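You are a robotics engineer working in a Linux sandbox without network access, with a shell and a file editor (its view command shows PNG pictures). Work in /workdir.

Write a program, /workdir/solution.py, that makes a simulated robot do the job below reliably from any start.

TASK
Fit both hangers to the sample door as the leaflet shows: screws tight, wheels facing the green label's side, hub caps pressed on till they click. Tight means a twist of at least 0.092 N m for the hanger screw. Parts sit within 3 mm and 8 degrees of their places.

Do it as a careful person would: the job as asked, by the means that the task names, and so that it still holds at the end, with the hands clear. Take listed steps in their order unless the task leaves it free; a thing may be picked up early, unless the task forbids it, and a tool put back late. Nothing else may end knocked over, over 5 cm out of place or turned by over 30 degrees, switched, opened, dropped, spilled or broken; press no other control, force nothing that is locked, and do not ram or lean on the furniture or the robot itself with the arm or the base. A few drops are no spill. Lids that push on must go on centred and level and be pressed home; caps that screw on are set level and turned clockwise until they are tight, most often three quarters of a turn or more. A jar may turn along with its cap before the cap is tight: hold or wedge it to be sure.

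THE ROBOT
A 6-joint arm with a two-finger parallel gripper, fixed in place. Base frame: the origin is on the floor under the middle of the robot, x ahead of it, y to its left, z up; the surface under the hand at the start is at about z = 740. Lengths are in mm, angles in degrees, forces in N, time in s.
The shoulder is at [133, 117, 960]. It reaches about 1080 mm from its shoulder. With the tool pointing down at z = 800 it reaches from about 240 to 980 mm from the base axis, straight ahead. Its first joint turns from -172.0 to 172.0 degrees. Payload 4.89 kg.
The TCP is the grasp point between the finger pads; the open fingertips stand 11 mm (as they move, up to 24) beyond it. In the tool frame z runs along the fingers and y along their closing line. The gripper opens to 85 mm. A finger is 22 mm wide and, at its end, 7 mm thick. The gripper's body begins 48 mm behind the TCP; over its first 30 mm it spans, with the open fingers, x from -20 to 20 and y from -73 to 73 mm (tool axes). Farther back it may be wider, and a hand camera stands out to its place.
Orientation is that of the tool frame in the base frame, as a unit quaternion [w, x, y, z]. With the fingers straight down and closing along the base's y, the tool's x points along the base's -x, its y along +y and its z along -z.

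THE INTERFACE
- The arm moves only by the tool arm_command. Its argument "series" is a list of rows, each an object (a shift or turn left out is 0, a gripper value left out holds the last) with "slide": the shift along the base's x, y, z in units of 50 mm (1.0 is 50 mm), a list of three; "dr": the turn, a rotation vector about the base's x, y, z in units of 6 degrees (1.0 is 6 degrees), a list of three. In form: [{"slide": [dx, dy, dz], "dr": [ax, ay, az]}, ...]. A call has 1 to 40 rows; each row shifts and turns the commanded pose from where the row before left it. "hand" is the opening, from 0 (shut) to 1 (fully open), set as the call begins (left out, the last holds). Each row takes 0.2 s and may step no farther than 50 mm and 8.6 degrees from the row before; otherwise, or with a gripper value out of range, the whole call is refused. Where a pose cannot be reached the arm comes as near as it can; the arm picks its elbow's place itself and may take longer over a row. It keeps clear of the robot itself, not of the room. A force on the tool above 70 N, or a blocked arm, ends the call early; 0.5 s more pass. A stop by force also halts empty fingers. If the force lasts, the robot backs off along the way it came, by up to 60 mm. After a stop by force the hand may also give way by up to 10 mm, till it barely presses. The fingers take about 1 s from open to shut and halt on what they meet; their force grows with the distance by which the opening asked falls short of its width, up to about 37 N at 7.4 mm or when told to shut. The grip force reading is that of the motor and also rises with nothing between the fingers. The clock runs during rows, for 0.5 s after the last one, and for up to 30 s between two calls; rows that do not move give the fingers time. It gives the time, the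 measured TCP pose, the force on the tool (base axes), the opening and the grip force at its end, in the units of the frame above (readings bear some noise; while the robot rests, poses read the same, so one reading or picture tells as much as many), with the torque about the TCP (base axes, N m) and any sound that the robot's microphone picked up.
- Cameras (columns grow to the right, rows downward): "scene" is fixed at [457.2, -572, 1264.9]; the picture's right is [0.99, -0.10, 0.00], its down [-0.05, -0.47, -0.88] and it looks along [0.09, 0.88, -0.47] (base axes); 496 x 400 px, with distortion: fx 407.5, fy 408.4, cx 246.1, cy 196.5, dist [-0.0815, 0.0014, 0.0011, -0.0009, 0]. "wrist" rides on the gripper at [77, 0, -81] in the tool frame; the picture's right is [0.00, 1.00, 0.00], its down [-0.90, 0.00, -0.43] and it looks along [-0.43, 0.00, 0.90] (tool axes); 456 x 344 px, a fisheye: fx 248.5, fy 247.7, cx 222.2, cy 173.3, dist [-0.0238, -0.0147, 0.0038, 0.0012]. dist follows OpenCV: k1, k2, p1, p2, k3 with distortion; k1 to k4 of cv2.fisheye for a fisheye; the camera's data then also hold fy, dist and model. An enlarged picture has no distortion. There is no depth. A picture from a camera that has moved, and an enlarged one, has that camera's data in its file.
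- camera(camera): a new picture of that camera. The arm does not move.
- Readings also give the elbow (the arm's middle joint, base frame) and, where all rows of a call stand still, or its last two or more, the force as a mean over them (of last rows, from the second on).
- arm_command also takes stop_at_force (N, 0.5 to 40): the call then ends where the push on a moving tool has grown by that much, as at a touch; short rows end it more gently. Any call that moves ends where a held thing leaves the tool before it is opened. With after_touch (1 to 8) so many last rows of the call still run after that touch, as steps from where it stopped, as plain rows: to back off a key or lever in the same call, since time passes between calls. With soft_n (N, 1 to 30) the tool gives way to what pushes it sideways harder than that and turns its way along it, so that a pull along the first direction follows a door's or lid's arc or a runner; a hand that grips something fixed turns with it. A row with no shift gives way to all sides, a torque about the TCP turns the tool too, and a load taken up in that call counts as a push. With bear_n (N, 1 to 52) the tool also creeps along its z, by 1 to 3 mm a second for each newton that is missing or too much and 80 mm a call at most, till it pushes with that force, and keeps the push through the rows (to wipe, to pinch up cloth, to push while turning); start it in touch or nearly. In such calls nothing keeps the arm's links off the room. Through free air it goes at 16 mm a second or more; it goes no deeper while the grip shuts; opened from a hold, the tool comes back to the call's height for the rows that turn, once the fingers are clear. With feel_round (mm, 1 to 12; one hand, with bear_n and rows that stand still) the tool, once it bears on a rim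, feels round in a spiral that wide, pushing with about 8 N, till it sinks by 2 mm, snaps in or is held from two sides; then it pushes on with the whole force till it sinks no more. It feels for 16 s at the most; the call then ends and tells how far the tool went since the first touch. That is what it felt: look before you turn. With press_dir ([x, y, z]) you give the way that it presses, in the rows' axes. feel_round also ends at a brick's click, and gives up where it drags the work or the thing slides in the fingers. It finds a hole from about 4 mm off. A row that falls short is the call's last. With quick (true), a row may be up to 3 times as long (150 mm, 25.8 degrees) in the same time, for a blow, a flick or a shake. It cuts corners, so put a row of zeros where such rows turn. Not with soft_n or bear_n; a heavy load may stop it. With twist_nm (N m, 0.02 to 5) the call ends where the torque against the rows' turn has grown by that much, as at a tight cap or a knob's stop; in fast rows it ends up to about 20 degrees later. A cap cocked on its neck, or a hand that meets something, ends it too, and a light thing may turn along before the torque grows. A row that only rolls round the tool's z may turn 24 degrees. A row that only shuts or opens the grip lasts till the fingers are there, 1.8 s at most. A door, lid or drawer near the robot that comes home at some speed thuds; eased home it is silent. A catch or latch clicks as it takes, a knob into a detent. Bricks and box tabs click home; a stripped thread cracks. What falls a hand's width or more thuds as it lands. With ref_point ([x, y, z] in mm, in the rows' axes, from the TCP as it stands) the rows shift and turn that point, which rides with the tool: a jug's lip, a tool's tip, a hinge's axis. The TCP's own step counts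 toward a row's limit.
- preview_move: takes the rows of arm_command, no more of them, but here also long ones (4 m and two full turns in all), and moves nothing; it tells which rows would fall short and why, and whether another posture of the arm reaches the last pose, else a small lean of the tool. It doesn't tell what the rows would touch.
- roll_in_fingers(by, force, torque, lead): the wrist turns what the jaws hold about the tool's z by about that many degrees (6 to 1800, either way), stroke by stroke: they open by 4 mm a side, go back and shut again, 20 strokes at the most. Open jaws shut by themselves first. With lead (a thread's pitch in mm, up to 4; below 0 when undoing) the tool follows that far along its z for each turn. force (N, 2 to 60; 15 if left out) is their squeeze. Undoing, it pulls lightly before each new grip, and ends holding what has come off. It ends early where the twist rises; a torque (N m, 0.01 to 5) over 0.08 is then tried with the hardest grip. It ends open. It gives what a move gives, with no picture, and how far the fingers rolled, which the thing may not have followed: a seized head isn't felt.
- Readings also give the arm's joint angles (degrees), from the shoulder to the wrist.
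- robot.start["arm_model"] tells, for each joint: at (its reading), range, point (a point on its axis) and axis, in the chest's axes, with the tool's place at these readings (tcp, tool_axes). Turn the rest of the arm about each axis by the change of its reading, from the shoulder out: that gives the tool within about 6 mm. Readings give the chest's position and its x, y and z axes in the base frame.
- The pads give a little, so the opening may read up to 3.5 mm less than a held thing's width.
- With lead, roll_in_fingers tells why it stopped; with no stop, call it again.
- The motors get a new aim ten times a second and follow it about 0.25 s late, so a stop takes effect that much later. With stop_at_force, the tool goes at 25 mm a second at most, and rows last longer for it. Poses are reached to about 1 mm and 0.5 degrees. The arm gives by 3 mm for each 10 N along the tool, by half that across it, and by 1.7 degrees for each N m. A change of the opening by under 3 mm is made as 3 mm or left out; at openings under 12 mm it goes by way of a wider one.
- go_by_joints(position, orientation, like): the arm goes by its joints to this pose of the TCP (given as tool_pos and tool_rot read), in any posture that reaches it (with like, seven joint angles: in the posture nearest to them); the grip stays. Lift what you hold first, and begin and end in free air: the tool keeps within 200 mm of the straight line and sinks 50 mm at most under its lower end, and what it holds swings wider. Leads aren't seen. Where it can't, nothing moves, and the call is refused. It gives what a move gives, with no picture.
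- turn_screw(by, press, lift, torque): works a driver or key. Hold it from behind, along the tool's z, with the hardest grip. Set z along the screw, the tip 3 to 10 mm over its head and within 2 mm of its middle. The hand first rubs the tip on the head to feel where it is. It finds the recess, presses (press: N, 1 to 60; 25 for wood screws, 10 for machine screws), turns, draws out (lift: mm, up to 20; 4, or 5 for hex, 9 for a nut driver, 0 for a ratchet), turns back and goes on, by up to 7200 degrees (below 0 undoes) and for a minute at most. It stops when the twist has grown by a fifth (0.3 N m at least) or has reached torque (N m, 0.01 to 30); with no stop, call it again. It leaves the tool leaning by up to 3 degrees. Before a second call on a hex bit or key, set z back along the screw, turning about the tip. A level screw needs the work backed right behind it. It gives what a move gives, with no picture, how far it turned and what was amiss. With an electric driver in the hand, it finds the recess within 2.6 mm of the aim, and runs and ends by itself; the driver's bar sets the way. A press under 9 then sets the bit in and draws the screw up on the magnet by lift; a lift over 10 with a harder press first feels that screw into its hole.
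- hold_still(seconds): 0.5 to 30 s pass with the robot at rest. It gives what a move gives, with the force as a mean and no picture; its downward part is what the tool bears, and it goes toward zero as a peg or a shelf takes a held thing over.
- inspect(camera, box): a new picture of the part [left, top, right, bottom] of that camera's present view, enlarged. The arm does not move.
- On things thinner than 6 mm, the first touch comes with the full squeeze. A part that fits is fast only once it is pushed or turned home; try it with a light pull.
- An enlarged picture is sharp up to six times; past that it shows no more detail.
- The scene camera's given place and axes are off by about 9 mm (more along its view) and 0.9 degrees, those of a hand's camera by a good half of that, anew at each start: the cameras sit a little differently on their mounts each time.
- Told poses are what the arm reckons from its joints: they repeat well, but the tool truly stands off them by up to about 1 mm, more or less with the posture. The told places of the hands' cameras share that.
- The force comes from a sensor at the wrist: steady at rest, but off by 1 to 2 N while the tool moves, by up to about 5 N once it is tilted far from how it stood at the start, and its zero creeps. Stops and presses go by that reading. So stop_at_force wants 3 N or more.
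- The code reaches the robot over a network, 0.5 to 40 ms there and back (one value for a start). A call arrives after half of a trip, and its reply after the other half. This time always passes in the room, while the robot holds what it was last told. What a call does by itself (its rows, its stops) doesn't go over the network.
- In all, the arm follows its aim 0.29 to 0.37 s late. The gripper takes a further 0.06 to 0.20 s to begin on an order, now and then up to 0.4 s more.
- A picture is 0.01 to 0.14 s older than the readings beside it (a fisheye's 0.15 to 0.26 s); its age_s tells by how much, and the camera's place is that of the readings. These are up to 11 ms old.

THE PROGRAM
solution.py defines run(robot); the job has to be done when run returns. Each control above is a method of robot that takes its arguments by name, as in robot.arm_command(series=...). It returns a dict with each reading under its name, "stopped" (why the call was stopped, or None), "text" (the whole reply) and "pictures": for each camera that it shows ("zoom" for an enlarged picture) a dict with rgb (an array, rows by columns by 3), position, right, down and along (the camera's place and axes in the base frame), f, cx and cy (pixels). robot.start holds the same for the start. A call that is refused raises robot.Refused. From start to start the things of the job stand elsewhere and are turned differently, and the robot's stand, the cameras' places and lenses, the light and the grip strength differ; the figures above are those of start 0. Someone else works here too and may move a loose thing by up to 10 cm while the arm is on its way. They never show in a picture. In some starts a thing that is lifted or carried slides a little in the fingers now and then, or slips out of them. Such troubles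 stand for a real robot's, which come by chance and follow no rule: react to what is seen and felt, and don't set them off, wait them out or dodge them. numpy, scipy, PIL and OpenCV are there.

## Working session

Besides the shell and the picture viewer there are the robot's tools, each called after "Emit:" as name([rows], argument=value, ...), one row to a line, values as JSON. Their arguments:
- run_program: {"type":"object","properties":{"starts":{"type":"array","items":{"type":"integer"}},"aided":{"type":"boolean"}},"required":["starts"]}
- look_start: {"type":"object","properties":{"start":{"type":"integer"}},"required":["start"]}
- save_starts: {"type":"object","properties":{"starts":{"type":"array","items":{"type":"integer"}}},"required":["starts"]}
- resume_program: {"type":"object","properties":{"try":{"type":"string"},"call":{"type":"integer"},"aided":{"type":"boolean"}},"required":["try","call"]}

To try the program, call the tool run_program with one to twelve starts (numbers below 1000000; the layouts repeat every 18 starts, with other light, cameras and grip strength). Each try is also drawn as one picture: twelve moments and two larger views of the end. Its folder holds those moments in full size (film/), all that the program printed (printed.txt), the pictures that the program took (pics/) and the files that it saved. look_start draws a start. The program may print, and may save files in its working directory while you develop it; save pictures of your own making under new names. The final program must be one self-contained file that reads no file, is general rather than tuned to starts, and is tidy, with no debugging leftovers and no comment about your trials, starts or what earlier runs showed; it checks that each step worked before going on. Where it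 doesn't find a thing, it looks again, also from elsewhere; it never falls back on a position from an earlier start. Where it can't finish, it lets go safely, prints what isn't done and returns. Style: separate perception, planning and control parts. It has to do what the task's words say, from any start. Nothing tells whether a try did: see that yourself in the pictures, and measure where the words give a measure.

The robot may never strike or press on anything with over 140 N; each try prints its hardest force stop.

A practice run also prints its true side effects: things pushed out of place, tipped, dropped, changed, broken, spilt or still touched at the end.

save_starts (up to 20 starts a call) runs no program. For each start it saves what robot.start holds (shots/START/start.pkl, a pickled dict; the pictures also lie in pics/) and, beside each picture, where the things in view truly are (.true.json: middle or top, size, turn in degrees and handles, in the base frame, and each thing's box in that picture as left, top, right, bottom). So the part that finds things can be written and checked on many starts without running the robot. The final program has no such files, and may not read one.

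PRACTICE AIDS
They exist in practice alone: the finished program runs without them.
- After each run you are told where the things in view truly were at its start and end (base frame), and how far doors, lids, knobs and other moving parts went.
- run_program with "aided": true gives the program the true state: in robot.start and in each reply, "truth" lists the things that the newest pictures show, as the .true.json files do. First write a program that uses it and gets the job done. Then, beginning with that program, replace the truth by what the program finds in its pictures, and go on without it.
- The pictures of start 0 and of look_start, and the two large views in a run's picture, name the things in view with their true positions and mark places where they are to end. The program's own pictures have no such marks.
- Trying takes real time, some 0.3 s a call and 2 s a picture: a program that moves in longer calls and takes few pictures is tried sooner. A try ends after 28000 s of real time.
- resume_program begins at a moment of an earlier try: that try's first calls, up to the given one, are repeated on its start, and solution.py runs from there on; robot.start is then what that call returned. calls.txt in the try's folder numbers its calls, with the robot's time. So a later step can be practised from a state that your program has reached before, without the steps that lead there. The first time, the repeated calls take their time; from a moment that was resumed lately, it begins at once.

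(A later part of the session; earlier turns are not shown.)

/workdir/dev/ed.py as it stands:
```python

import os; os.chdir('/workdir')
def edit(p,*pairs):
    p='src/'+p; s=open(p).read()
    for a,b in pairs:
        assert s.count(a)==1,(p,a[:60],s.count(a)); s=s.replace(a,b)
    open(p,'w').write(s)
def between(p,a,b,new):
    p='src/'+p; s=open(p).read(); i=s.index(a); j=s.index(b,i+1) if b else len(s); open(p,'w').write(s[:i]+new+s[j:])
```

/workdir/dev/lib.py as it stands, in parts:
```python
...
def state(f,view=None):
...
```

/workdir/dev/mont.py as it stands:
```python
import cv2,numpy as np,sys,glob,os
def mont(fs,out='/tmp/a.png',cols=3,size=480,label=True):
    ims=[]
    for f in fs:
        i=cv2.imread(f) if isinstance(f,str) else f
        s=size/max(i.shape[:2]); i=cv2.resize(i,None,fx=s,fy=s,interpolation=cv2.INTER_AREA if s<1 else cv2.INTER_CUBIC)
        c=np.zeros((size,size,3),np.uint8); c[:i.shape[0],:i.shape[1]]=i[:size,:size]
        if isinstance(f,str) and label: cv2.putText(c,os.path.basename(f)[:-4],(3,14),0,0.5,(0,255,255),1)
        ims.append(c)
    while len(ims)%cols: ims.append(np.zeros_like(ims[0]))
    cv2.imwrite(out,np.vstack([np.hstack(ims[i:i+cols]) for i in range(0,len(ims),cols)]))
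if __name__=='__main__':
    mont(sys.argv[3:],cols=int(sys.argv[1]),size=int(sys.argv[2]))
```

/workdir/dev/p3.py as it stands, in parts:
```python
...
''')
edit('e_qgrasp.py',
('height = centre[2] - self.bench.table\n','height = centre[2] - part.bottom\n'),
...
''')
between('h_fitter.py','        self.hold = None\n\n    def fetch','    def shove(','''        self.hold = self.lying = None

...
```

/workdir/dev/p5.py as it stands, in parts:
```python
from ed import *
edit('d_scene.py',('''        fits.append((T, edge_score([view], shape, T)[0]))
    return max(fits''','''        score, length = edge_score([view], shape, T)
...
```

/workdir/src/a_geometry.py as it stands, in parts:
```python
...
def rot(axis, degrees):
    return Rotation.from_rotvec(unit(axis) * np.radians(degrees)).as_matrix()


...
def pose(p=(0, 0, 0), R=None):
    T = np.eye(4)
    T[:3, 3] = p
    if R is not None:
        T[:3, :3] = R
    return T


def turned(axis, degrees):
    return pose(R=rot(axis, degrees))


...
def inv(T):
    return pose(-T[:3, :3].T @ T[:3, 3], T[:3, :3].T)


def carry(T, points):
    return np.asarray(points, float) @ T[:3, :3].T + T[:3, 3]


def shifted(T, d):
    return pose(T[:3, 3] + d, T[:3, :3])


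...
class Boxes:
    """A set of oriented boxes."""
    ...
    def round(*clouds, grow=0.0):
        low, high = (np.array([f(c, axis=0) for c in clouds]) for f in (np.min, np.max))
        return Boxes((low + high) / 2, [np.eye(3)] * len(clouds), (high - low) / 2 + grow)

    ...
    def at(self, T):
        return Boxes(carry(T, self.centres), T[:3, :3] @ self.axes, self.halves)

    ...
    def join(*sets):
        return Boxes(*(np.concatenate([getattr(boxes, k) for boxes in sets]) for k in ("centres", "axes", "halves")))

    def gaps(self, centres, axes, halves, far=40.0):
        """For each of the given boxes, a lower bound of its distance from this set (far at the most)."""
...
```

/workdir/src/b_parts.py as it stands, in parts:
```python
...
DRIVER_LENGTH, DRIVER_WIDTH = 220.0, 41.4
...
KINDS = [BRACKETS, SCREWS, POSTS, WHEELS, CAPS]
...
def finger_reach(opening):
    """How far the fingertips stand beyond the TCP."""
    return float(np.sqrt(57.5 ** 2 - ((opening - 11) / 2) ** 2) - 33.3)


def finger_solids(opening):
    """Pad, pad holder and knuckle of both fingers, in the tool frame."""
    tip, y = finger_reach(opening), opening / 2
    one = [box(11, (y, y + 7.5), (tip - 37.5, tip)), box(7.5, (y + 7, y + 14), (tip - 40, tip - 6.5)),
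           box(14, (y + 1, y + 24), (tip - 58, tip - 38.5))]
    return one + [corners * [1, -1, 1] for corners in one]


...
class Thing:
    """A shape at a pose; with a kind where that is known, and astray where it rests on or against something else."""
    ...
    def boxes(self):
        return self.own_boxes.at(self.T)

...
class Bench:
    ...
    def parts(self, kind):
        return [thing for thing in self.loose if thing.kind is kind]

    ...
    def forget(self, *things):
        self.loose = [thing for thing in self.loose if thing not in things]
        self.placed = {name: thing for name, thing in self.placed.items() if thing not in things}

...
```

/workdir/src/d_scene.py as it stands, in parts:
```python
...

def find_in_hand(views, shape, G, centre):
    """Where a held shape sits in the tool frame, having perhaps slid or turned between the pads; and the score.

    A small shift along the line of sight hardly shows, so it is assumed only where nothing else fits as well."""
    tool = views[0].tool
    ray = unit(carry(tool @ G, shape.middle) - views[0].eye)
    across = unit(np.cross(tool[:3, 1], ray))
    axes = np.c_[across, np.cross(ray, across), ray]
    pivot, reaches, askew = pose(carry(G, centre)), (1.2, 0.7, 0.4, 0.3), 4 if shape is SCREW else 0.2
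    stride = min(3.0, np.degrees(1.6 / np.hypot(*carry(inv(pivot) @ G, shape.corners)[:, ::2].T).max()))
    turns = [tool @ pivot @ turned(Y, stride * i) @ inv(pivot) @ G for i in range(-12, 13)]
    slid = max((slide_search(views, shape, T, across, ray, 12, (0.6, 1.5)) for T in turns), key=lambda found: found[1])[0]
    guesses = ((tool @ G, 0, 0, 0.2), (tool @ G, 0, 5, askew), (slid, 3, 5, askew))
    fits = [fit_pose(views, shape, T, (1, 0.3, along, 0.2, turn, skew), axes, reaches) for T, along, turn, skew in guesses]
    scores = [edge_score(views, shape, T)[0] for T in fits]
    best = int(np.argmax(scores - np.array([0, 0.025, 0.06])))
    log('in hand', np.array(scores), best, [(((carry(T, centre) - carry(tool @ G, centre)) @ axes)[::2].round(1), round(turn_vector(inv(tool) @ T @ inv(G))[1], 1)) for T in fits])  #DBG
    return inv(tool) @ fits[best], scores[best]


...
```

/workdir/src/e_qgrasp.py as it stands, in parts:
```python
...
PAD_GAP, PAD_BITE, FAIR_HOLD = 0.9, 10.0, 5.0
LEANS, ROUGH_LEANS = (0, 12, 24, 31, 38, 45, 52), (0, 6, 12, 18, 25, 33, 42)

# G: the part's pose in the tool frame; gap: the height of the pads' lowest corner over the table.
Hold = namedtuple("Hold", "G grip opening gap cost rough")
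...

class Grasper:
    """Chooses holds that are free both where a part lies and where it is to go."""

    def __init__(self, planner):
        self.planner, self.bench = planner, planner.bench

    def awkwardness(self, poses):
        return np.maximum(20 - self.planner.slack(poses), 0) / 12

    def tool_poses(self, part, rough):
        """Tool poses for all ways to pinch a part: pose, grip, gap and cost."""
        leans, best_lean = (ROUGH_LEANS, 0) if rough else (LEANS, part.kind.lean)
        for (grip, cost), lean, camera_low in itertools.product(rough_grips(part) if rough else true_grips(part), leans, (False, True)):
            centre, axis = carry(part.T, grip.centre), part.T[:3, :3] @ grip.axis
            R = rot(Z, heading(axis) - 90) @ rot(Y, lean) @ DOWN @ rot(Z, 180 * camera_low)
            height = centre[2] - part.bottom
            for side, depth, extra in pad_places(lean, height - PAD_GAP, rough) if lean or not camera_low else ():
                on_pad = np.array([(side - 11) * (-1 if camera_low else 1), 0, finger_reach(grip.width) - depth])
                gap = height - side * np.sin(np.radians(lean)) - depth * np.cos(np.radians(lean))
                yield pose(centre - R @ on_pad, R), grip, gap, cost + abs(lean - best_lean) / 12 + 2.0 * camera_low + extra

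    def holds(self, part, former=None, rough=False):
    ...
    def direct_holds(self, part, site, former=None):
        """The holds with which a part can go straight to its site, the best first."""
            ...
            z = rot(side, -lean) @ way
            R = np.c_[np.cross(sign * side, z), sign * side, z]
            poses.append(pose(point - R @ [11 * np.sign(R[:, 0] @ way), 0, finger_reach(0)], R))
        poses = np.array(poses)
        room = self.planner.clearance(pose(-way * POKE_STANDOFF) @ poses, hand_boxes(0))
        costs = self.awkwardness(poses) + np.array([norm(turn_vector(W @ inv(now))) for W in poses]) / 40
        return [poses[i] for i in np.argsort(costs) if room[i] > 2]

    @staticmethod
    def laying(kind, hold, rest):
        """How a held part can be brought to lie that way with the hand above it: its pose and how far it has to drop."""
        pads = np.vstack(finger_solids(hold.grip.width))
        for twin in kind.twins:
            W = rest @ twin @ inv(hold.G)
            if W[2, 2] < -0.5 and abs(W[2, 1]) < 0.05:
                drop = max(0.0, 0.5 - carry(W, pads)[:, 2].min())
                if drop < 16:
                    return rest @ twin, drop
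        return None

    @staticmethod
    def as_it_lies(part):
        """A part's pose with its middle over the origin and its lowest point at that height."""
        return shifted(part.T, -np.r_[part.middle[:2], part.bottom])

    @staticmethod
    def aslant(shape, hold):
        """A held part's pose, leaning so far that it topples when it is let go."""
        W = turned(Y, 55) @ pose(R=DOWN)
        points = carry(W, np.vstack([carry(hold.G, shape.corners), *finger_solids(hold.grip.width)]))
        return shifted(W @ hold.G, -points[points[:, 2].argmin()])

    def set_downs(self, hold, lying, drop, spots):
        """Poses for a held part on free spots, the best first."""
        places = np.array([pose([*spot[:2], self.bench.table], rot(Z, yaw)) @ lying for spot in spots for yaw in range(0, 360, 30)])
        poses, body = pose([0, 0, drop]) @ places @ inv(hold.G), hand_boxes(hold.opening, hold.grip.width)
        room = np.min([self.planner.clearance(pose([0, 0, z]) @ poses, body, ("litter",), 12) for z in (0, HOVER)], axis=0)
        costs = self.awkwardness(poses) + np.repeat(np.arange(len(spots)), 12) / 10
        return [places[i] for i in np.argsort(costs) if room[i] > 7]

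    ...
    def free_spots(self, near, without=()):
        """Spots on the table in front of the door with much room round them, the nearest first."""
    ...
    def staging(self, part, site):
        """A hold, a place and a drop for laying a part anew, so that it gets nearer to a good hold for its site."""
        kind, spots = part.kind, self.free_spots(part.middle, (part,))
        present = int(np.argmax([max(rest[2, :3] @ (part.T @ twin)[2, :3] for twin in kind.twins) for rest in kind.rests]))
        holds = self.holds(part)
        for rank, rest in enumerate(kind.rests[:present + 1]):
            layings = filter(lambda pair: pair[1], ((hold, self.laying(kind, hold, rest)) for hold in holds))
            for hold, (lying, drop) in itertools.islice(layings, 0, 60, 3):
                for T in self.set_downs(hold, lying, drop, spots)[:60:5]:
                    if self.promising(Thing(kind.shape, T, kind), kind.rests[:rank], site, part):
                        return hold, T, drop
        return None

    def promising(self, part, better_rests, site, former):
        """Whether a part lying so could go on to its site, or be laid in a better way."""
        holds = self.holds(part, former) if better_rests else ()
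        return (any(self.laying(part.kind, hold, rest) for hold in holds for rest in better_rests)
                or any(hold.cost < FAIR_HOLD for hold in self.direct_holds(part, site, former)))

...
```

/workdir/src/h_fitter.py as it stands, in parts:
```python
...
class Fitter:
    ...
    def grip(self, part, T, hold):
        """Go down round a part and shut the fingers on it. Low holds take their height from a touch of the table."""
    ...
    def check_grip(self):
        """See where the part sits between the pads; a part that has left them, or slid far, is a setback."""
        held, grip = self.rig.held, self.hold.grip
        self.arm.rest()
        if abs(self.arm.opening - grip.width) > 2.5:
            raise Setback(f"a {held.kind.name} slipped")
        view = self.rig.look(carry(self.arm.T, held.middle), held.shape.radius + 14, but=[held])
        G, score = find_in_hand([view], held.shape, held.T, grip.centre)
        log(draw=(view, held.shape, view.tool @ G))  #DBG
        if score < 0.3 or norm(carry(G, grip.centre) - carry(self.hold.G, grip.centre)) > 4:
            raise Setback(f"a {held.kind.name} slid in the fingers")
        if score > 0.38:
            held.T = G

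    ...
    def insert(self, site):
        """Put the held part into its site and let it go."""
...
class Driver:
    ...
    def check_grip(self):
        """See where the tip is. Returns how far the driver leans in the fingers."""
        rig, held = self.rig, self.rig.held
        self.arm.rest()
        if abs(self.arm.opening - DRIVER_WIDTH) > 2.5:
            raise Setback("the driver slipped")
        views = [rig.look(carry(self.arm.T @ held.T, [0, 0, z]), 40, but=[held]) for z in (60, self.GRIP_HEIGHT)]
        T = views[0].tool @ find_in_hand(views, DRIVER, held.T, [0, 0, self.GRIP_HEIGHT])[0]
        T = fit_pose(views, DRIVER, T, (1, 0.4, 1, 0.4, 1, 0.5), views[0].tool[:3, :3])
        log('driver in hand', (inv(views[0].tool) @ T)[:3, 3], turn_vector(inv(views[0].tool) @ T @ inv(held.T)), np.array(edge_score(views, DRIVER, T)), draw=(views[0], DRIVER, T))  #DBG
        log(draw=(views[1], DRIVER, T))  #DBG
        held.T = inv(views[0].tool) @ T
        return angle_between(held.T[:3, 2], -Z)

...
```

View /tmp/a.png

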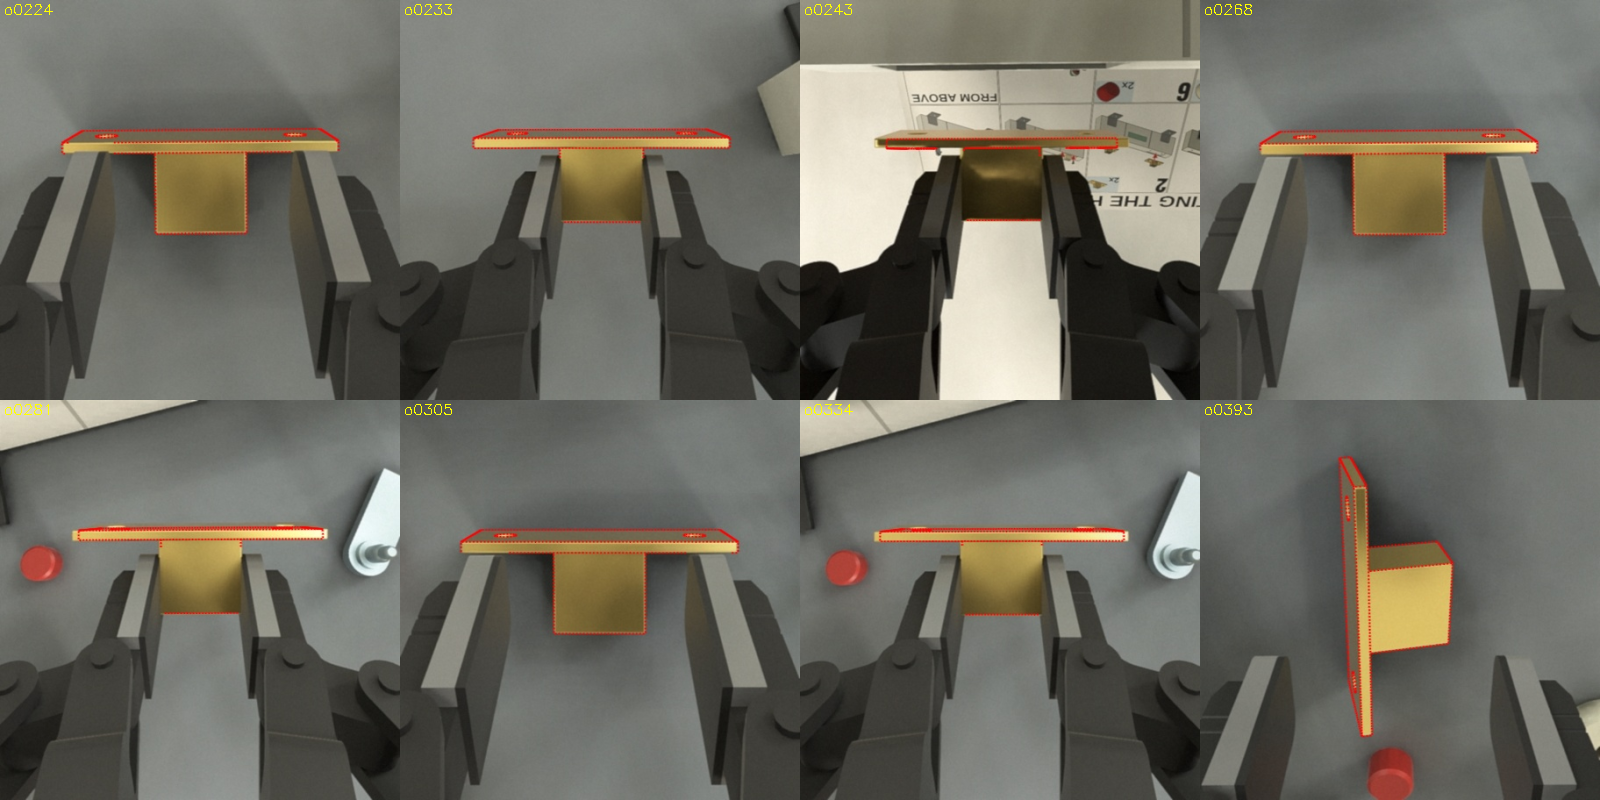

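```bash
cd /workdir && python - <<'E'
import sys; sys.path.insert(0,'dev')
from ed import *
edit('e_qgrasp.py',('''class Grasper:
''','''def brushes(part, W, opening):
    """Whether the open fingers would brush a part as they come down round it to that pose."""
    fingers = Boxes.round(*finger_solids(opening))
    swept = Boxes.join(*(fingers.at(shifted(W, [0, 0, z])) for z in range(0, 30, 4)))
    return part.boxes.gaps(swept.centres, swept.axes, swept.halves).min() < 2


class Grasper:
'''),
('''                yield pose(centre - R @ on_pad, R), grip, gap, cost + abs(lean - best_lean) / 12 + 2.0 * camera_low + extra
''','''                W = pose(centre - R @ on_pad, R)
                if rough or part.kind.round or not brushes(part, W, grip.width + 7):
                    yield W, grip, gap, cost + abs(lean - best_lean) / 12 + 2.0 * camera_low + extra
'''),
("""            for hold, (lying, drop) in itertools.islice(layings, 0, 60, 3):
                for T in self.set_downs(hold, lying, drop, spots)[:60:5]:
                    if self.promising(Thing(kind.shape, T, kind), kind.rests[:rank], site, part):
""","""            for hold, (lying, drop, fall) in list(layings)[:60]:
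                for T in self.set_downs(hold, lying, drop, spots)[:60:5]:
                    if self.promising(Thing(kind.shape, T @ fall, kind), kind.rests[:rank], site, part):
""".replace("list(layings)[:60]","itertools.islice(layings, 0, 60, 3)")))
between('e_qgrasp.py','''    @staticmethod
    def laying(''','''    @staticmethod
    def as_it_lies''','''    @staticmethod
    def laying(kind, hold, rest):
        """How a held part can be brought to lie that way with the hand above it, or None.

        Gives its pose when let go, how far it has to drop, and how it then tips by itself; only the usual rest allows for that."""
        pads = np.vstack(finger_solids(hold.grip.width))
        for most_tilt, twin in itertools.product((0, 32) if rest is kind.rests[0] else (0,), kind.twins):
            W = rest @ twin @ inv(hold.G)
            lean = np.degrees(np.arctan2(W[2, 0], -W[2, 2]))
            tilt = np.clip(lean, *LAYING_LEANS) - lean
            if abs(W[2, 1]) < 0.05 and abs(tilt) <= most_tilt:
                lying = Grasper.as_it_lies(Thing(kind.shape, W @ turned(Y, tilt) @ hold.G, kind))
                drop = max(0.0, 0.5 - carry(lying @ inv(hold.G), pads)[:, 2].min())
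                if drop < 16:
                    return lying, drop, inv(lying) @ rest @ twin
        return None

''')
edit('e_qgrasp.py',("LEANS, ROUGH_LEANS = (0, 12, 24, 31, 38, 45, 52), (0, 6, 12, 18, 25, 33, 42)\n","LEANS, ROUGH_LEANS = (0, 12, 24, 31, 38, 45, 52), (0, 6, 12, 18, 25, 33, 42)\nLAYING_LEANS = (-33, 60)  # with the camera below and above the fingers\n"))
edit('d_scene.py',("def find_in_hand(views, shape, G, centre):","def find_in_hand(views, shape, G, centre, width):"),
("""    best = int(np.argmax(scores - np.array([0, 0.025, 0.06])))
""","""    x, _, z = carry(inv(tool) @ fits[-1], centre)
    pinched = abs(x) < 14 and z < finger_reach(width) + 2
    best = int(np.argmax(scores - np.array([0, 0.025, 0.06 if pinched else 0.2])))
"""),
("    A small shift along the line of sight hardly shows, so it is assumed only where nothing else fits as well.",
 "    A shift along the line of sight hardly shows, so it is assumed only where nothing else fits as well,\n    the less readily if it takes the grip's centre out of the pads."))
edit('h_fitter.py',("held.shape, held.T, grip.centre)","held.shape, held.T, grip.centre, grip.width)"),("held.T, [0, 0, self.GRIP_HEIGHT])[0]","held.T, [0, 0, self.GRIP_HEIGHT], DRIVER_WIDTH)[0]"))
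E
cat > /tmp/t11.py <<'E'
import sys,time; sys.path.insert(0,'/workdir/dev')
from lib import *
rng=np.random.default_rng(int(sys.argv[2]))
for d in sys.argv[1].split(','):
  job=state(sorted(glob.glob(f'/workdir/runs/{d}/s[0-9]*.pkl'))[0]); b=job.bench; g=job.fitter.grasper
  for kind in KINDS:
    site=[s for s in job.sites if s.kind is kind][1]; keep=list(b.loose); out=[]
    for r,rest in enumerate(kind.rests):
      for rep in range(2):
        b.loose=list(keep); b.forget(b.parts(kind)[0]); spot=g.free_spots(carry(b.door,[rng.uniform(-200,200),100,-95]))[0]
        part=Thing(kind.shape,pose([*spot[:2],b.table],rot(Z,rng.uniform(0,360)))@rest,kind); b.loose.append(part); seq=[]; t=time.time()
        for _ in range(6):
            present=int(np.argmax([max(x[2,:3]@(part.T@tw)[2,:3] for tw in kind.twins) for x in kind.rests])); seq.append(str(present))
            H=g.direct_holds(part,site); st=None if H and H[0].cost<FAIR_HOLD else g.staging(part,site)
            if not st: seq.append(f'D{H[0].cost:.0f}' if H else 'X'); break
            h,T,drop=st; r2=max(((x[2,:3]@(T@tw)[2,:3],i,j) for i,x in enumerate(kind.rests) for j,tw in enumerate(kind.twins)))
            if r2[0]<.999:
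                seq.append(f'(t{np.degrees(np.arccos(r2[0])):.0f},d{drop:.0f},w{h.grip.width:.0f})'); T=T@g.laying(kind,h,kind.rests[0])[2]
            b.forget(part); part=Thing(kind.shape,T,kind); b.loose.append(part)
        out.append(''.join(seq))
    b.loose=keep; print(d[-2:],kind.name,*out)
E
(python /tmp/t11.py 050_start77,050_start72 1 > /tmp/o1 & python /tmp/t11.py 050_start74,050_start73 2 > /tmp/o2; wait); cat /tmp/o1 /tmp/o2
```

```text
Traceback (most recent call last):
  File "/tmp/t11.py", line 5, in <module>
    job=state(sorted(glob.glob(f'/workdir/runs/{d}/s[0-9]*.pkl'))[0]); b=job.bench; g=job.fitter.grasper
  File "/workdir/dev/lib.py", line 43, in state
    b.loose=[Thing(K[k].shape,T,K[k]) if k else Thing(Shape([c],step=100),T) for k,T,c in d['loose']]
                   ~^^^
KeyError: 'screw block'
Traceback (most recent call last):
  File "/tmp/t11.py", line 5, in <module>
    job=state(sorted(glob.glob(f'/workdir/runs/{d}/s[0-9]*.pkl'))[0]); b=job.bench; g=job.fitter.grasper
  File "/workdir/dev/lib.py", line 43, in state
    b.loose=[Thing(K[k].shape,T,K[k]) if k else Thing(Shape([c],step=100),T) for k,T,c in d['loose']]
                   ~^^^
KeyError: 'screw block'
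```

```bash
cd /workdir && wc -l src/*.py dev/lib.py dev/dh.py && grep -n "KINDS" dev/lib.py dev/dh.py && cat /tmp/t11.py && cat dev/mk3.sh
```

```text
   223 src/a_geometry.py
   214 src/b_parts.py
   238 src/c_fit.py
   311 src/d_scene.py
   214 src/e_plan.py
   233 src/e_qgrasp.py
   206 src/f_control.py
   255 src/g_scout.py
   391 src/h_fitter.py
   123 src/i_job.py
    51 dev/lib.py
    58 dev/dh.py
  2517 total
dev/lib.py:38:    d=pickle.load(open(f,'rb')); r=Fake(); r.start=d['start']; job=Job(r); b=job.bench; K={k.name:k for k in KINDS}
dev/dh.py:52:    now=robot.start; robot.start=d['start']; job=Job(robot); job.rig.arm.now=now; job.rig.arm.resting=False; b=job.bench; K={k.name:k for k in KINDS}
import sys,time; sys.path.insert(0,'/workdir/dev')
from lib import *
rng=np.random.default_rng(int(sys.argv[2]))
for d in sys.argv[1].split(','):
  job=state(sorted(glob.glob(f'/workdir/runs/{d}/s[0-9]*.pkl'))[0]); b=job.bench; g=job.fitter.grasper
  for kind in KINDS:
    site=[s for s in job.sites if s.kind is kind][1]; keep=list(b.loose); out=[]
    for r,rest in enumerate(kind.rests):
      for rep in range(2):
        b.loose=list(keep); b.forget(b.parts(kind)[0]); spot=g.free_spots(carry(b.door,[rng.uniform(-200,200),100,-95]))[0]
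        part=Thing(kind.shape,pose([*spot[:2],b.table],rot(Z,rng.uniform(0,360)))@rest,kind); b.loose.append(part); seq=[]; t=time.time()
        for _ in range(6):
            present=int(np.argmax([max(x[2,:3]@(part.T@tw)[2,:3] for tw in kind.twins) for x in kind.rests])); seq.append(str(present))
            H=g.direct_holds(part,site); st=None if H and H[0].cost<FAIR_HOLD else g.staging(part,site)
            if not st: seq.append(f'D{H[0].cost:.0f}' if H else 'X'); break
            h,T,drop=st; r2=max(((x[2,:3]@(T@tw)[2,:3],i,j) for i,x in enumerate(kind.rests) for j,tw in enumerate(kind.twins)))
            if r2[0]<.999:
                seq.append(f'(t{np.degrees(np.arccos(r2[0])):.0f},d{drop:.0f},w{h.grip.width:.0f})'); T=T@g.laying(kind,h,kind.rests[0])[2]
            b.forget(part); part=Thing(kind.shape,T,kind); b.loose.append(part)
        out.append(''.join(seq))
    b.loose=keep; print(d[-2:],kind.name,*out)
#!/bin/bash
cd /workdir; cat src/*.py dev/dh.py ${1:+dev/$1} > solution.py; python -m pyflakes solution.py 2>/dev/null | head; python -c "import runpy; runpy.run_path('solution.py')"
```

```bash
cd /workdir && sed -i 's/K={k.name:k for k in KINDS}/K={k.name:k for k in KINDS+BYSTANDERS}/' dev/lib.py dev/dh.py && cat src/a_geometry.py src/b_parts.py
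```

```text
import copy
import itertools
from collections import Counter, namedtuple

import cv2
import numpy as np
from scipy import ndimage
from scipy.optimize import least_squares
from scipy.spatial import ConvexHull
from scipy.spatial.transform import Rotation

# =====================================================================================
# Geometry: poses are 4 x 4 matrices, lengths mm, angles degrees
# =====================================================================================

X, Y, Z = np.eye(3)
DOWN = np.diag([-1.0, 1.0, -1.0])


def unit(v):
    v = np.asarray(v, float)
    return v / np.maximum(np.linalg.norm(v, axis=-1, keepdims=True), 1e-12)


def norm(v):
    return float(np.linalg.norm(v))


def rot(axis, degrees):
    return Rotation.from_rotvec(unit(axis) * np.radians(degrees)).as_matrix()


def axis_turns(axis, degrees):
    return Rotation.from_rotvec(np.radians(degrees)[:, None] * axis).as_matrix()


def turn_vector(R):
    return np.degrees(Rotation.from_matrix(R[:3, :3]).as_rotvec())


def pose(p=(0, 0, 0), R=None):
    T = np.eye(4)
    T[:3, 3] = p
    if R is not None:
        T[:3, :3] = R
    return T


def turned(axis, degrees):
    return pose(R=rot(axis, degrees))


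def small_pose(x):
    """The pose for a shift x[:3] and a rotation vector x[3:6]."""
    return pose(x[:3], Rotation.from_rotvec(np.radians(x[3:6])).as_matrix())


def inv(T):
    return pose(-T[:3, :3].T @ T[:3, 3], T[:3, :3].T)


def carry(T, points):
    return np.asarray(points, float) @ T[:3, :3].T + T[:3, 3]


def shifted(T, d):
    return pose(T[:3, 3] + d, T[:3, :3])


def blend(A, B, t):
    w = turn_vector(B[:3, :3] @ A[:3, :3].T)
    return pose(A[:3, 3] + t * (B[:3, 3] - A[:3, 3]), small_pose(np.r_[0, 0, 0, t * w])[:3, :3] @ A[:3, :3])


def angle_between(a, b):
    return float(np.degrees(np.arccos(np.clip(unit(a) @ unit(b), -1, 1))))


def swing(a, b):
    """The shortest rotation that takes direction a to direction b."""
    axis = np.cross(a, b)
    if norm(axis) < 1e-9:
        axis = np.cross(a, X if abs(unit(a)[0]) < 0.9 else Y)
    return rot(axis, angle_between(a, b))


def heading(v):
    return float(np.degrees(np.arctan2(v[1], v[0])))


def wrap(degrees):
    return (degrees + 180.0) % 360.0 - 180.0


def box(x, y, z):
    """Corners of a box; each argument is a (low, high) pair or a half width."""
    spans = [(-s, s) if np.isscalar(s) else s for s in (x, y, z)]
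    return np.array(list(itertools.product(*spans)), float)


def ring(r, z, at=(0, 0), n=36):
    a = np.arange(n) * 2 * np.pi / n
    return np.c_[at[0] + r * np.cos(a), at[1] + r * np.sin(a), np.full(n, float(z))]


def lathe(*profile, n=36):
    return np.vstack([ring(r, z, n=n) for r, z in profile])


def frame(hx, hy, z, at=(0, 0)):
    return np.array([[-hx, -hy, z], [hx, -hy, z], [hx, hy, z], [-hx, hy, z]], float) + [at[0], at[1], 0]


class Shape:
    """A union of convex solids, with sample points along its edges and along marks on its faces."""

    def __init__(self, solids, marks=(), step=1.0):
        self.solids, self.planes, samples = [], [], []
        for corners in solids:
            hull = ConvexHull(corners)
            self.solids.append(corners[hull.vertices])
            self.planes.append(np.unique(hull.equations.round(5), axis=0))
            normals = hull.equations[:, :3]
            for i, others in enumerate(hull.neighbors):
                for k, j in enumerate(others):
                    bend = normals[i] @ normals[j]
                    if j > i and bend < 0.99999:
                        a, b = corners[np.delete(hull.simplices[i], k)]
                        samples += self._along(a, b, normals[i], normals[j], bend < 0.9, step)
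        first_mark = len(samples)
        for outline, normal in marks:
            for a, b in zip(outline, np.roll(outline, -1, axis=0)):
                samples += self._along(a, b, normal, normal, True, step)
        table = np.array(samples)
        self.points, self.tangents, self.n1, self.n2 = (table[:, i:i + 3] for i in (0, 3, 6, 9))
        self.sharp, self.lengths = table[:, 12] > 0, table[:, 13]
        self.exposed = self.points.copy()
        sunk = np.maximum(-self.distance(self.points[first_mark:]), 0)
        self.exposed[first_mark:] += self.n1[first_mark:] * sunk[:, None]
        self.corners = np.vstack(self.solids)
        self.middle = (self.corners.min(0) + self.corners.max(0)) / 2
        self.radius = float(np.linalg.norm(self.corners - self.middle, axis=1).max())

    @staticmethod
    def _along(a, b, n1, n2, sharp, step):
        length = norm(b - a)
        n = max(1, round(length / step))
        return [np.r_[a + (b - a) * (i + 0.5) / n, (b - a) / length, n1, n2, sharp, length / n] for i in range(n)]

    def hides(self, points, eye, margin=-0.15):
        """Which points (own frame) have this shape between them and the eye."""
        hidden = np.zeros(len(points), bool)
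        for planes in self.planes:
            height = points @ planes[:, :3].T + planes[:, 3] - margin
            rate = (eye - points) @ planes[:, :3].T
            t = -height / np.where(np.abs(rate) < 1e-9, 1e-9, rate)
            enter = np.where(rate <= -1e-9, t, 0).max(1)
            leave = np.where(rate > -1e-9, t, 1).min(1)
            hidden |= np.maximum(enter, 0) < np.minimum(leave, 1)
        return hidden

    def visible(self, eye):
        """Indices of the edge samples that show from the eye (own frame)."""
        to_eye = eye - self.points
        f1, f2 = (to_eye * self.n1).sum(1) > 0, (to_eye * self.n2).sum(1) > 0
        index = np.flatnonzero((f1 != f2) | (self.sharp & f1))
        return index[~self.hides(self.exposed[index], eye)]

    def distance(self, points):
        """A lower bound of the distance of each point (own frame) from the shape."""
        return np.min([(points @ p[:, :3].T + p[:, 3]).max(1) for p in self.planes], axis=0)


class Boxes:
    """A set of oriented boxes."""

    def __init__(self, centres, axes, halves):
        self.centres, self.halves = np.reshape(centres, (-1, 3)), np.reshape(halves, (-1, 3))
        self.axes = np.reshape(axes, (-1, 3, 3))

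    @staticmethod
    def round(*clouds, grow=0.0):
        low, high = (np.array([f(c, axis=0) for c in clouds]) for f in (np.min, np.max))
        return Boxes((low + high) / 2, [np.eye(3)] * len(clouds), (high - low) / 2 + grow)

    @staticmethod
    def drum(corners):
        """Four boxes that make an eight-sided drum round a body of revolution."""
        slab = Boxes.round(corners * [1, np.tan(np.pi / 8), 1])
        return Boxes.join(*(slab.at(turned(Z, yaw)) for yaw in (0, 45, 90, 135)))

    def at(self, T):
        return Boxes(carry(T, self.centres), T[:3, :3] @ self.axes, self.halves)

    @staticmethod
    def join(*sets):
        return Boxes(*(np.concatenate([getattr(boxes, k) for boxes in sets]) for k in ("centres", "axes", "halves")))

    def gaps(self, centres, axes, halves, far=40.0):
        """For each of the given boxes, a lower bound of its distance from this set (far at the most)."""
        local = np.einsum("noi,oij->noj", centres[:, None] - self.centres, self.axes)
        rough = np.linalg.norm(np.maximum(np.abs(local) - self.halves, 0), axis=2) - np.linalg.norm(halves, axis=1)[:, None]
        n, o = np.nonzero(rough < far)
        C = np.swapaxes(self.axes[o], 1, 2) @ axes[n]
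        A, t, mine, theirs = np.abs(C), local[n, o], self.halves[o], halves[n]
        gap = np.maximum((np.abs(t) - mine - np.einsum("mij,mj->mi", A, theirs)).max(1),
                         (np.abs(np.einsum("mij,mi->mj", C, t)) - theirs - np.einsum("mij,mi->mj", A, mine)).max(1))
        a, b = [1, 2, 0], [2, 0, 1]
        apart = (np.abs(t[:, b, None] * C[:, a] - t[:, a, None] * C[:, b]) - mine[:, a, None] * A[:, b] - mine[:, b, None] * A[:, a]
                 - theirs[:, None, a] * A[:, :, b] - theirs[:, None, b] * A[:, :, a])
        length = np.sqrt(np.maximum(1 - C * C, 1e-9))
        gap = np.maximum(gap, np.where(length > 0.02, apart / length, -far).max((1, 2)))
        out = np.full(len(centres), far)
        np.minimum.at(out, n, gap)
        return out

    def hide(self, points, eye):
        """Which points have one of the boxes between them and the eye."""
        start = np.einsum("noi,oij->noj", points[:, None] - self.centres, self.axes)
        run = np.einsum("noi,oij->noj", np.broadcast_to((eye - points)[:, None], start.shape), self.axes)
        run = np.where(np.abs(run) < 1e-9, 1e-9, run)
        a, b = (-self.halves - start) / run, (self.halves - start) / run
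        return (np.maximum(np.minimum(a, b).max(2), 0) < np.minimum(np.maximum(a, b).min(2), 1)).any(1)


# =====================================================================================
# The things of the job
# =====================================================================================

TABLE = 740.0

# The door has its origin midway between the floors of its recesses, x along it and y toward the label's side.
DOOR_HEIGHT = 101.8
RECESSES, HOLES = (115.0, -115.0), (28.0, -28.0)
LABEL = np.array([[x, 17.5, z] for x, z in ((-45, -52.8), (45, -52.8), (45, -26.8), (-45, -26.8))])
DOOR = Shape([box(180, 17.5, (-96, 3))],
             [(LABEL, Y)] + [(frame(38.5, 13.5, 3, (x, 0)), Z) for x in RECESSES]
             + [(ring(2.6, 0, (x + dx, 0), 18), Z) for x in RECESSES for dx in HOLES], step=1.5)
DOOR_BOXES = Boxes.round(box(180, 17.5, (-96, 2.4)))
DOOR_FEET = Shape([box(x, y, (-DOOR_HEIGHT, z)) for x in ((110, 150), (-150, -110)) for y, z in ((55, -97.5), (22, -56))]
                  + [lathe((5, -98), (5, -94), n=8) + [x, y, 0] for x in (-130, 130) for y in (-42, 42)], step=100)

# The part of the table, round the door, that is searched; and where the arm does not go.
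WORK_SPACE = box((-560, 540), (-430, 260), (-150, 700))
NO_GO = Boxes.round(box(2000, (-900, -430), 2000), box((540, 900), 2000, 2000), box((-1500, -560), (-900, -100), (-200, 200)))

# The leaflet has its origin at the middle of its foot and leans back, away from y.
LEAFLET_LEAN = pose([0, 0, 1], rot(X, 29.6))
LEAFLET = Shape([np.vstack([carry(LEAFLET_LEAN, box(210, (-1.5, 0), (0, 301))), box(210, (-195, -193), (0, 1))])], step=100)
LEAFLET_BOXES = Boxes.join(Boxes.round(box(213, (-90, 3), (0, 304))).at(LEAFLET_LEAN), Boxes.round(box(213, (-198, -110), (0, 180))))

BRACKET = Shape([box(38, 13, (0, 3)), box(13, 7.5, (3, 27))],
                [(frame(10, 4.5, 27), Z)] + [(ring(3.15, z, (x, 0), 18), n) for x in HOLES for z, n in ((3, Z), (0, -Z))])
POST = Shape([np.vstack([lathe((9.5, 0), (9.5, 8)), box(9.5, (-43, 0), (0, 8)), box(8.5, (-44, 0), (1, 7))]),
              lathe((6.5, 8), (6.5, 12.2)), lathe((4, 12.2), (4, 22.4)), lathe((2.8, 22.4), (2.8, 28), (1.8, 30))])
WHEEL = Shape([lathe((15.1, 0), (17, 2.2), (17, 7.8), (15.1, 10))], [(ring(4.35, 10), Z), (ring(4.35, 0), -Z)])
CAP = Shape([lathe((8, 0), (8, 9.8), (6.8, 11))], [(ring(3, 0, n=20), -Z)])
SCREW = Shape([lathe((4.6, 0), (4.6, 2.9), (2.9, 4.1), n=24), lathe((2.45, 0), (2.45, -14.7), (1.6, -16), n=24)], step=0.6)


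def rounded_box(half, low, high, r):
    """Corners of an upright square bar with rounded edges."""
    quarter = np.radians([0, 22.5, 45, 67.5, 90])
    ball = np.array([(np.cos(a) * np.cos(b), np.sin(a) * np.cos(b), np.sin(b)) for a in quarter for b in quarter]) * r
    corners = [(ball + [half - r, half - r, 0]) * [sx, sy, sz] + [0, 0, z]
               for sx in (-1, 1) for sy in (-1, 1) for sz, z in ((-1, low + r), (1, high - r))]
    return np.unique(np.vstack(corners).round(4), axis=0)


# The driver has its origin at the tip, and its way bar along x.
DRIVER_LENGTH, DRIVER_WIDTH = 220.0, 41.4
DRIVER = Shape([rounded_box(DRIVER_WIDTH / 2, 114, DRIVER_LENGTH, 5.5), lathe((6, 86), (14, 95), (14, 114), n=24),
                lathe((0.6, 0), (2.4, 3.5), (2.4, 14), n=16), lathe((3, 16), (3, 86), n=16)],
               [(frame(*half, DRIVER_LENGTH), Z) for half in ((5.2, 1.2), (1.2, 5.2))], step=1.5)
DRIVER_BOXES = Boxes.round(*DRIVER.solids, box(31, 4, (98, 107)))
BLOCK_HEIGHT, IN_BLOCK = 70.0, pose([0, 0, 5.5])
TOOL_BLOCK = Shape([box(35, 52.5, (0, BLOCK_HEIGHT))], [(ring(4.8, BLOCK_HEIGHT, n=20), Z)], step=1.5)
PARKED_DRIVER = Shape([carry(IN_BLOCK, solid) for solid in DRIVER.solids] + TOOL_BLOCK.solids, step=2)

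Grip = namedtuple("Grip", "centre axis width")


class Kind:
    """A kind of loose part.

    rests: how it can lie, the usual way first; twins: the turns that leave it looking the same;
    grips: where it can be pinched, the best first; lean: the tool's best lean for that;
    colour: a test of its redness, yellowness and brightness against the table's."""

    def __init__(self, name, shape, rests, twins, grips, lean, colour):
        self.name, self.shape, self.twins, self.lean, self.colour = name, shape, twins, lean, colour
        self.rests = [pose([*-(R @ shape.middle)[:2], -(shape.corners @ R[2]).min()], R) for R in rests]
        self.grips = [Grip(np.array(centre, float), axis, width) for centre, axis, width in grips]
        self.round = len(twins) > 2
        self.boxes = Boxes.drum(shape.corners) if self.round and shape.radius > 15 else Boxes.round(*shape.solids)


UPRIGHT, OVER, ON_END = np.eye(3), rot(X, 180), rot(Y, 90)
SPINS = [turned(Z, a) for a in range(0, 360, 15)]
BRACKETS = Kind("bracket", BRACKET, [UPRIGHT, rot(X, 102.9), OVER, rot(Y, 136.2)], SPINS[::12],
                [((0, 0, 21), X, 26), ((0, 0, 21), Y, 15), ((0, 0, 1.5), X, 76)], 0,
                lambda red, yellow, bright: red < 0.35 and (yellow > 0.2 or bright > 0.3))
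SCREWS = Kind("screw", SCREW, [rot(Y, 82), OVER], SPINS, [((0, 0, 1.45), Y, 9.2)], 48,
              lambda red, yellow, bright: abs(red) < 0.15 and yellow < 0.2)
POSTS = Kind("post", POST, [UPRIGHT, ON_END, rot(Y, -90), rot(X, 153.4)], SPINS[:1], [((0, -3, 4), X, 19), ((0, -17, 4), Y, 53.5)], 45,
             lambda red, yellow, bright: abs(red) < 0.15 and yellow < 0.2)
WHEELS = Kind("wheel", WHEEL, [UPRIGHT, ON_END], SPINS + [spin @ pose([0, 0, 10], OVER) for spin in SPINS], [((0, 0, 5), Y, 34)], 38,
              lambda red, yellow, bright: red < 0.2 and yellow < 0.3 and bright > 0.05)
CAPS = Kind("cap", CAP, [UPRIGHT, ON_END, OVER], SPINS, [((0, 0, 6), Y, 16)], 38, lambda red, yellow, bright: red > 0.35)
KINDS = [BRACKETS, SCREWS, POSTS, WHEELS, CAPS]

# Things that lie about and are to stay where they are.
SCREW_BLOCK = Shape([box(50, 20, (0, 20))], [(ring(2.4, 20, (x, 0), 12), Z) for x in (-37.5, -12.5, 12.5, 37.5)], step=1.5)
DOOR_STOP = Shape([lathe((19, 0), (19, 17), (16, 20.5))], [(ring(6.2, 20.5), Z)])
PULL_HANDLE = Shape([box(56, 7.6, (14, 21)), box((43, 56), 7.6, (0, 14)), box((-56, -43), 7.6, (0, 14))], step=1.5)
BYSTANDERS = [Kind("screw block", SCREW_BLOCK, [UPRIGHT], SPINS[::12], [], 0, lambda red, yellow, bright: yellow > 0.2),
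              Kind("door stop", DOOR_STOP, [UPRIGHT], SPINS, [], 0, lambda red, yellow, bright: abs(red) < 0.2 and bright < -0.25),
              Kind("pull handle", PULL_HANDLE, [UPRIGHT], SPINS[::12], [], 0, lambda red, yellow, bright: abs(red) < 0.15 and yellow < 0.2)]

# Where a part goes: its pose on the door, the way and depth that it goes in, the site of what takes it,
# the side play at the mouth, the forces with which it is tried, how far short of its place it may be seen,
# and the point of it that is pressed if it stands shorter.
Site = namedtuple("Site", "name kind place way depth host play forces leeway crown")
SCREW_STANDING, SCREW_TIGHT, TIGHT_TWIST = 15.3, 3.0, 0.092


def leaflet_sites():
    """The sites in the order of the leaflet."""
    sites = []
    for side, x in zip(("left", "right"), RECESSES):
        post = pose([x, -4, 47], np.c_[-X, Z, Y])
        sites += [Site(f"{side} bracket", BRACKETS, pose([x, 0, 0]), -Z, 3.0, "door", 0.35, (3,), 2.2, (0, 0, 27))]
        sites += [Site(f"{side} bracket's {which} screw", SCREWS, pose([x + dx, 0, SCREW_STANDING]), -Z, 3.7, f"{side} bracket", 1.3, (3,), 2.0, None)
                  for which, dx in zip(("left", "right"), HOLES)]
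        sites += [Site(f"{side} post", POSTS, post, -Z, 24.0, f"{side} bracket", 1.2, (4, 8, 12), 2.2, (0, 9.5, 4)),
                  Site(f"{side} wheel", WHEELS, post @ pose([0, 0, 12.3]), -Y, 17.7, f"{side} post", 1.0, (4, 7, 10), 3.8, (0, 8, 10)),
                  Site(f"{side} cap", CAPS, post @ pose([0, 0, 22.5]), -Y, 7.5, f"{side} wheel", 1.0, (3, 5), 2.4, (0, 0, 11))]
    return sorted(sites, key=lambda site: KINDS.index(site.kind))


def finger_reach(opening):
    """How far the fingertips stand beyond the TCP."""
    return float(np.sqrt(57.5 ** 2 - ((opening - 11) / 2) ** 2) - 33.3)


def finger_solids(opening):
    """Pad, pad holder and knuckle of both fingers, in the tool frame."""
    tip, y = finger_reach(opening), opening / 2
    one = [box(11, (y, y + 7.5), (tip - 37.5, tip)), box(7.5, (y + 7, y + 14), (tip - 40, tip - 6.5)),
           box(14, (y + 1, y + 24), (tip - 58, tip - 38.5))]
    return one + [corners * [1, -1, 1] for corners in one]


def link_solids(opening):
    """The gripper's palm and the links that carry the fingers."""
    width = 62 + 11 * opening / 85
    return [box(20, width, (-95, -45)), box(20, min(width, opening / 2 + 38), (-45, finger_reach(opening) - 54))]


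def hand_boxes(*openings):
    """The fingers at these openings, the gripper's body, the camera and the last wrist link."""
    body = [box(38, 38, (-200, -92)), box((-56, -32), 17, (-127, -88)), box((63, 103), 14, (-124, -84)),
            box((35, 70), 8, (-132, -100)), box(42, 42, (-300, -200))]
    fingers = [solid for opening in openings for solid in finger_solids(opening)]
    return Boxes.join(Boxes.round(*fingers), Boxes.round(*link_solids(max(openings)), grow=1), Boxes.round(*body, grow=4))


def hand_blockers(opening, tool):
    """What the hand hides from its own camera."""
    return [(Shape(finger_solids(opening), step=100), tool, 0.5), (Shape(link_solids(opening), step=100), tool, 1.0)]


class Thing:
    """A shape at a pose; with a kind where that is known, and astray where it rests on or against something else."""

    def __init__(self, shape, T, kind=None, boxes=None, astray=False):
        self.shape, self.T, self.kind, self.astray = shape, T, kind, astray
        self.own_boxes = kind.boxes if kind else boxes or Boxes.round(*shape.solids)
        self.troubles = 0

    @property
    def boxes(self):
        return self.own_boxes.at(self.T)

    @property
    def middle(self):
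        return carry(self.T, self.shape.middle)

    @property
    def bottom(self):
        return carry(self.T, self.shape.corners)[:, 2].min()

    def gap(self, points):
        """How far points are from the thing."""
        return self.shape.distance(carry(inv(self.T), np.atleast_2d(points))).reshape(np.shape(points)[:-1])


class Bench:
    """What is known of the table: the things that have a place, by name, and those that lie loose."""

    def __init__(self):
        self.table, self.placed, self.loose = TABLE, {}, []

    @property
    def things(self):
        return [*self.placed.values(), *self.loose]

    @property
    def door(self):
        return self.placed["door"].T

    def parts(self, kind):
        return [thing for thing in self.loose if thing.kind is kind]

    def add(self, new):
        """Note a loose thing. Of two that overlap, a part counts before a thing of no kind, then the larger."""
        def rank(thing):
            return thing.kind is not None, thing.shape.radius

        rivals = [old for old in self.loose if (new.gap(old.middle) < 3 or old.gap(new.middle) < 3) and not new.astray]
        self.forget(*(old for old in rivals if rank(old) <= rank(new)))
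        if all(rank(old) <= rank(new) or (old.kind and not new.kind and old.gap(new.middle) > 3) for old in rivals):
            self.loose.append(new)

    def forget(self, *things):
        self.loose = [thing for thing in self.loose if thing not in things]
        self.placed = {name: thing for name, thing in self.placed.items() if thing not in things}

    def over_table(self, points):
        return bool((carry(inv(self.door), points)[:, 1] < WORK_SPACE[:, 1].max()).all())

    def cells(self, step=20.0):
        """Points all over the work space, on the table and clear of what has its place there."""
        low, high = WORK_SPACE.min(0) + 25, WORK_SPACE.max(0) - 15
        x, y = (v.ravel() for v in np.meshgrid(np.arange(low[0], high[0], step), np.arange(high[1], low[1], -step)))
        cells = carry(self.door, np.c_[x, y, 0 * x + 8 - DOOR_HEIGHT])
        return cells[np.all([thing.gap(cells) > 7 for thing in self.placed.values()], axis=0)]
```

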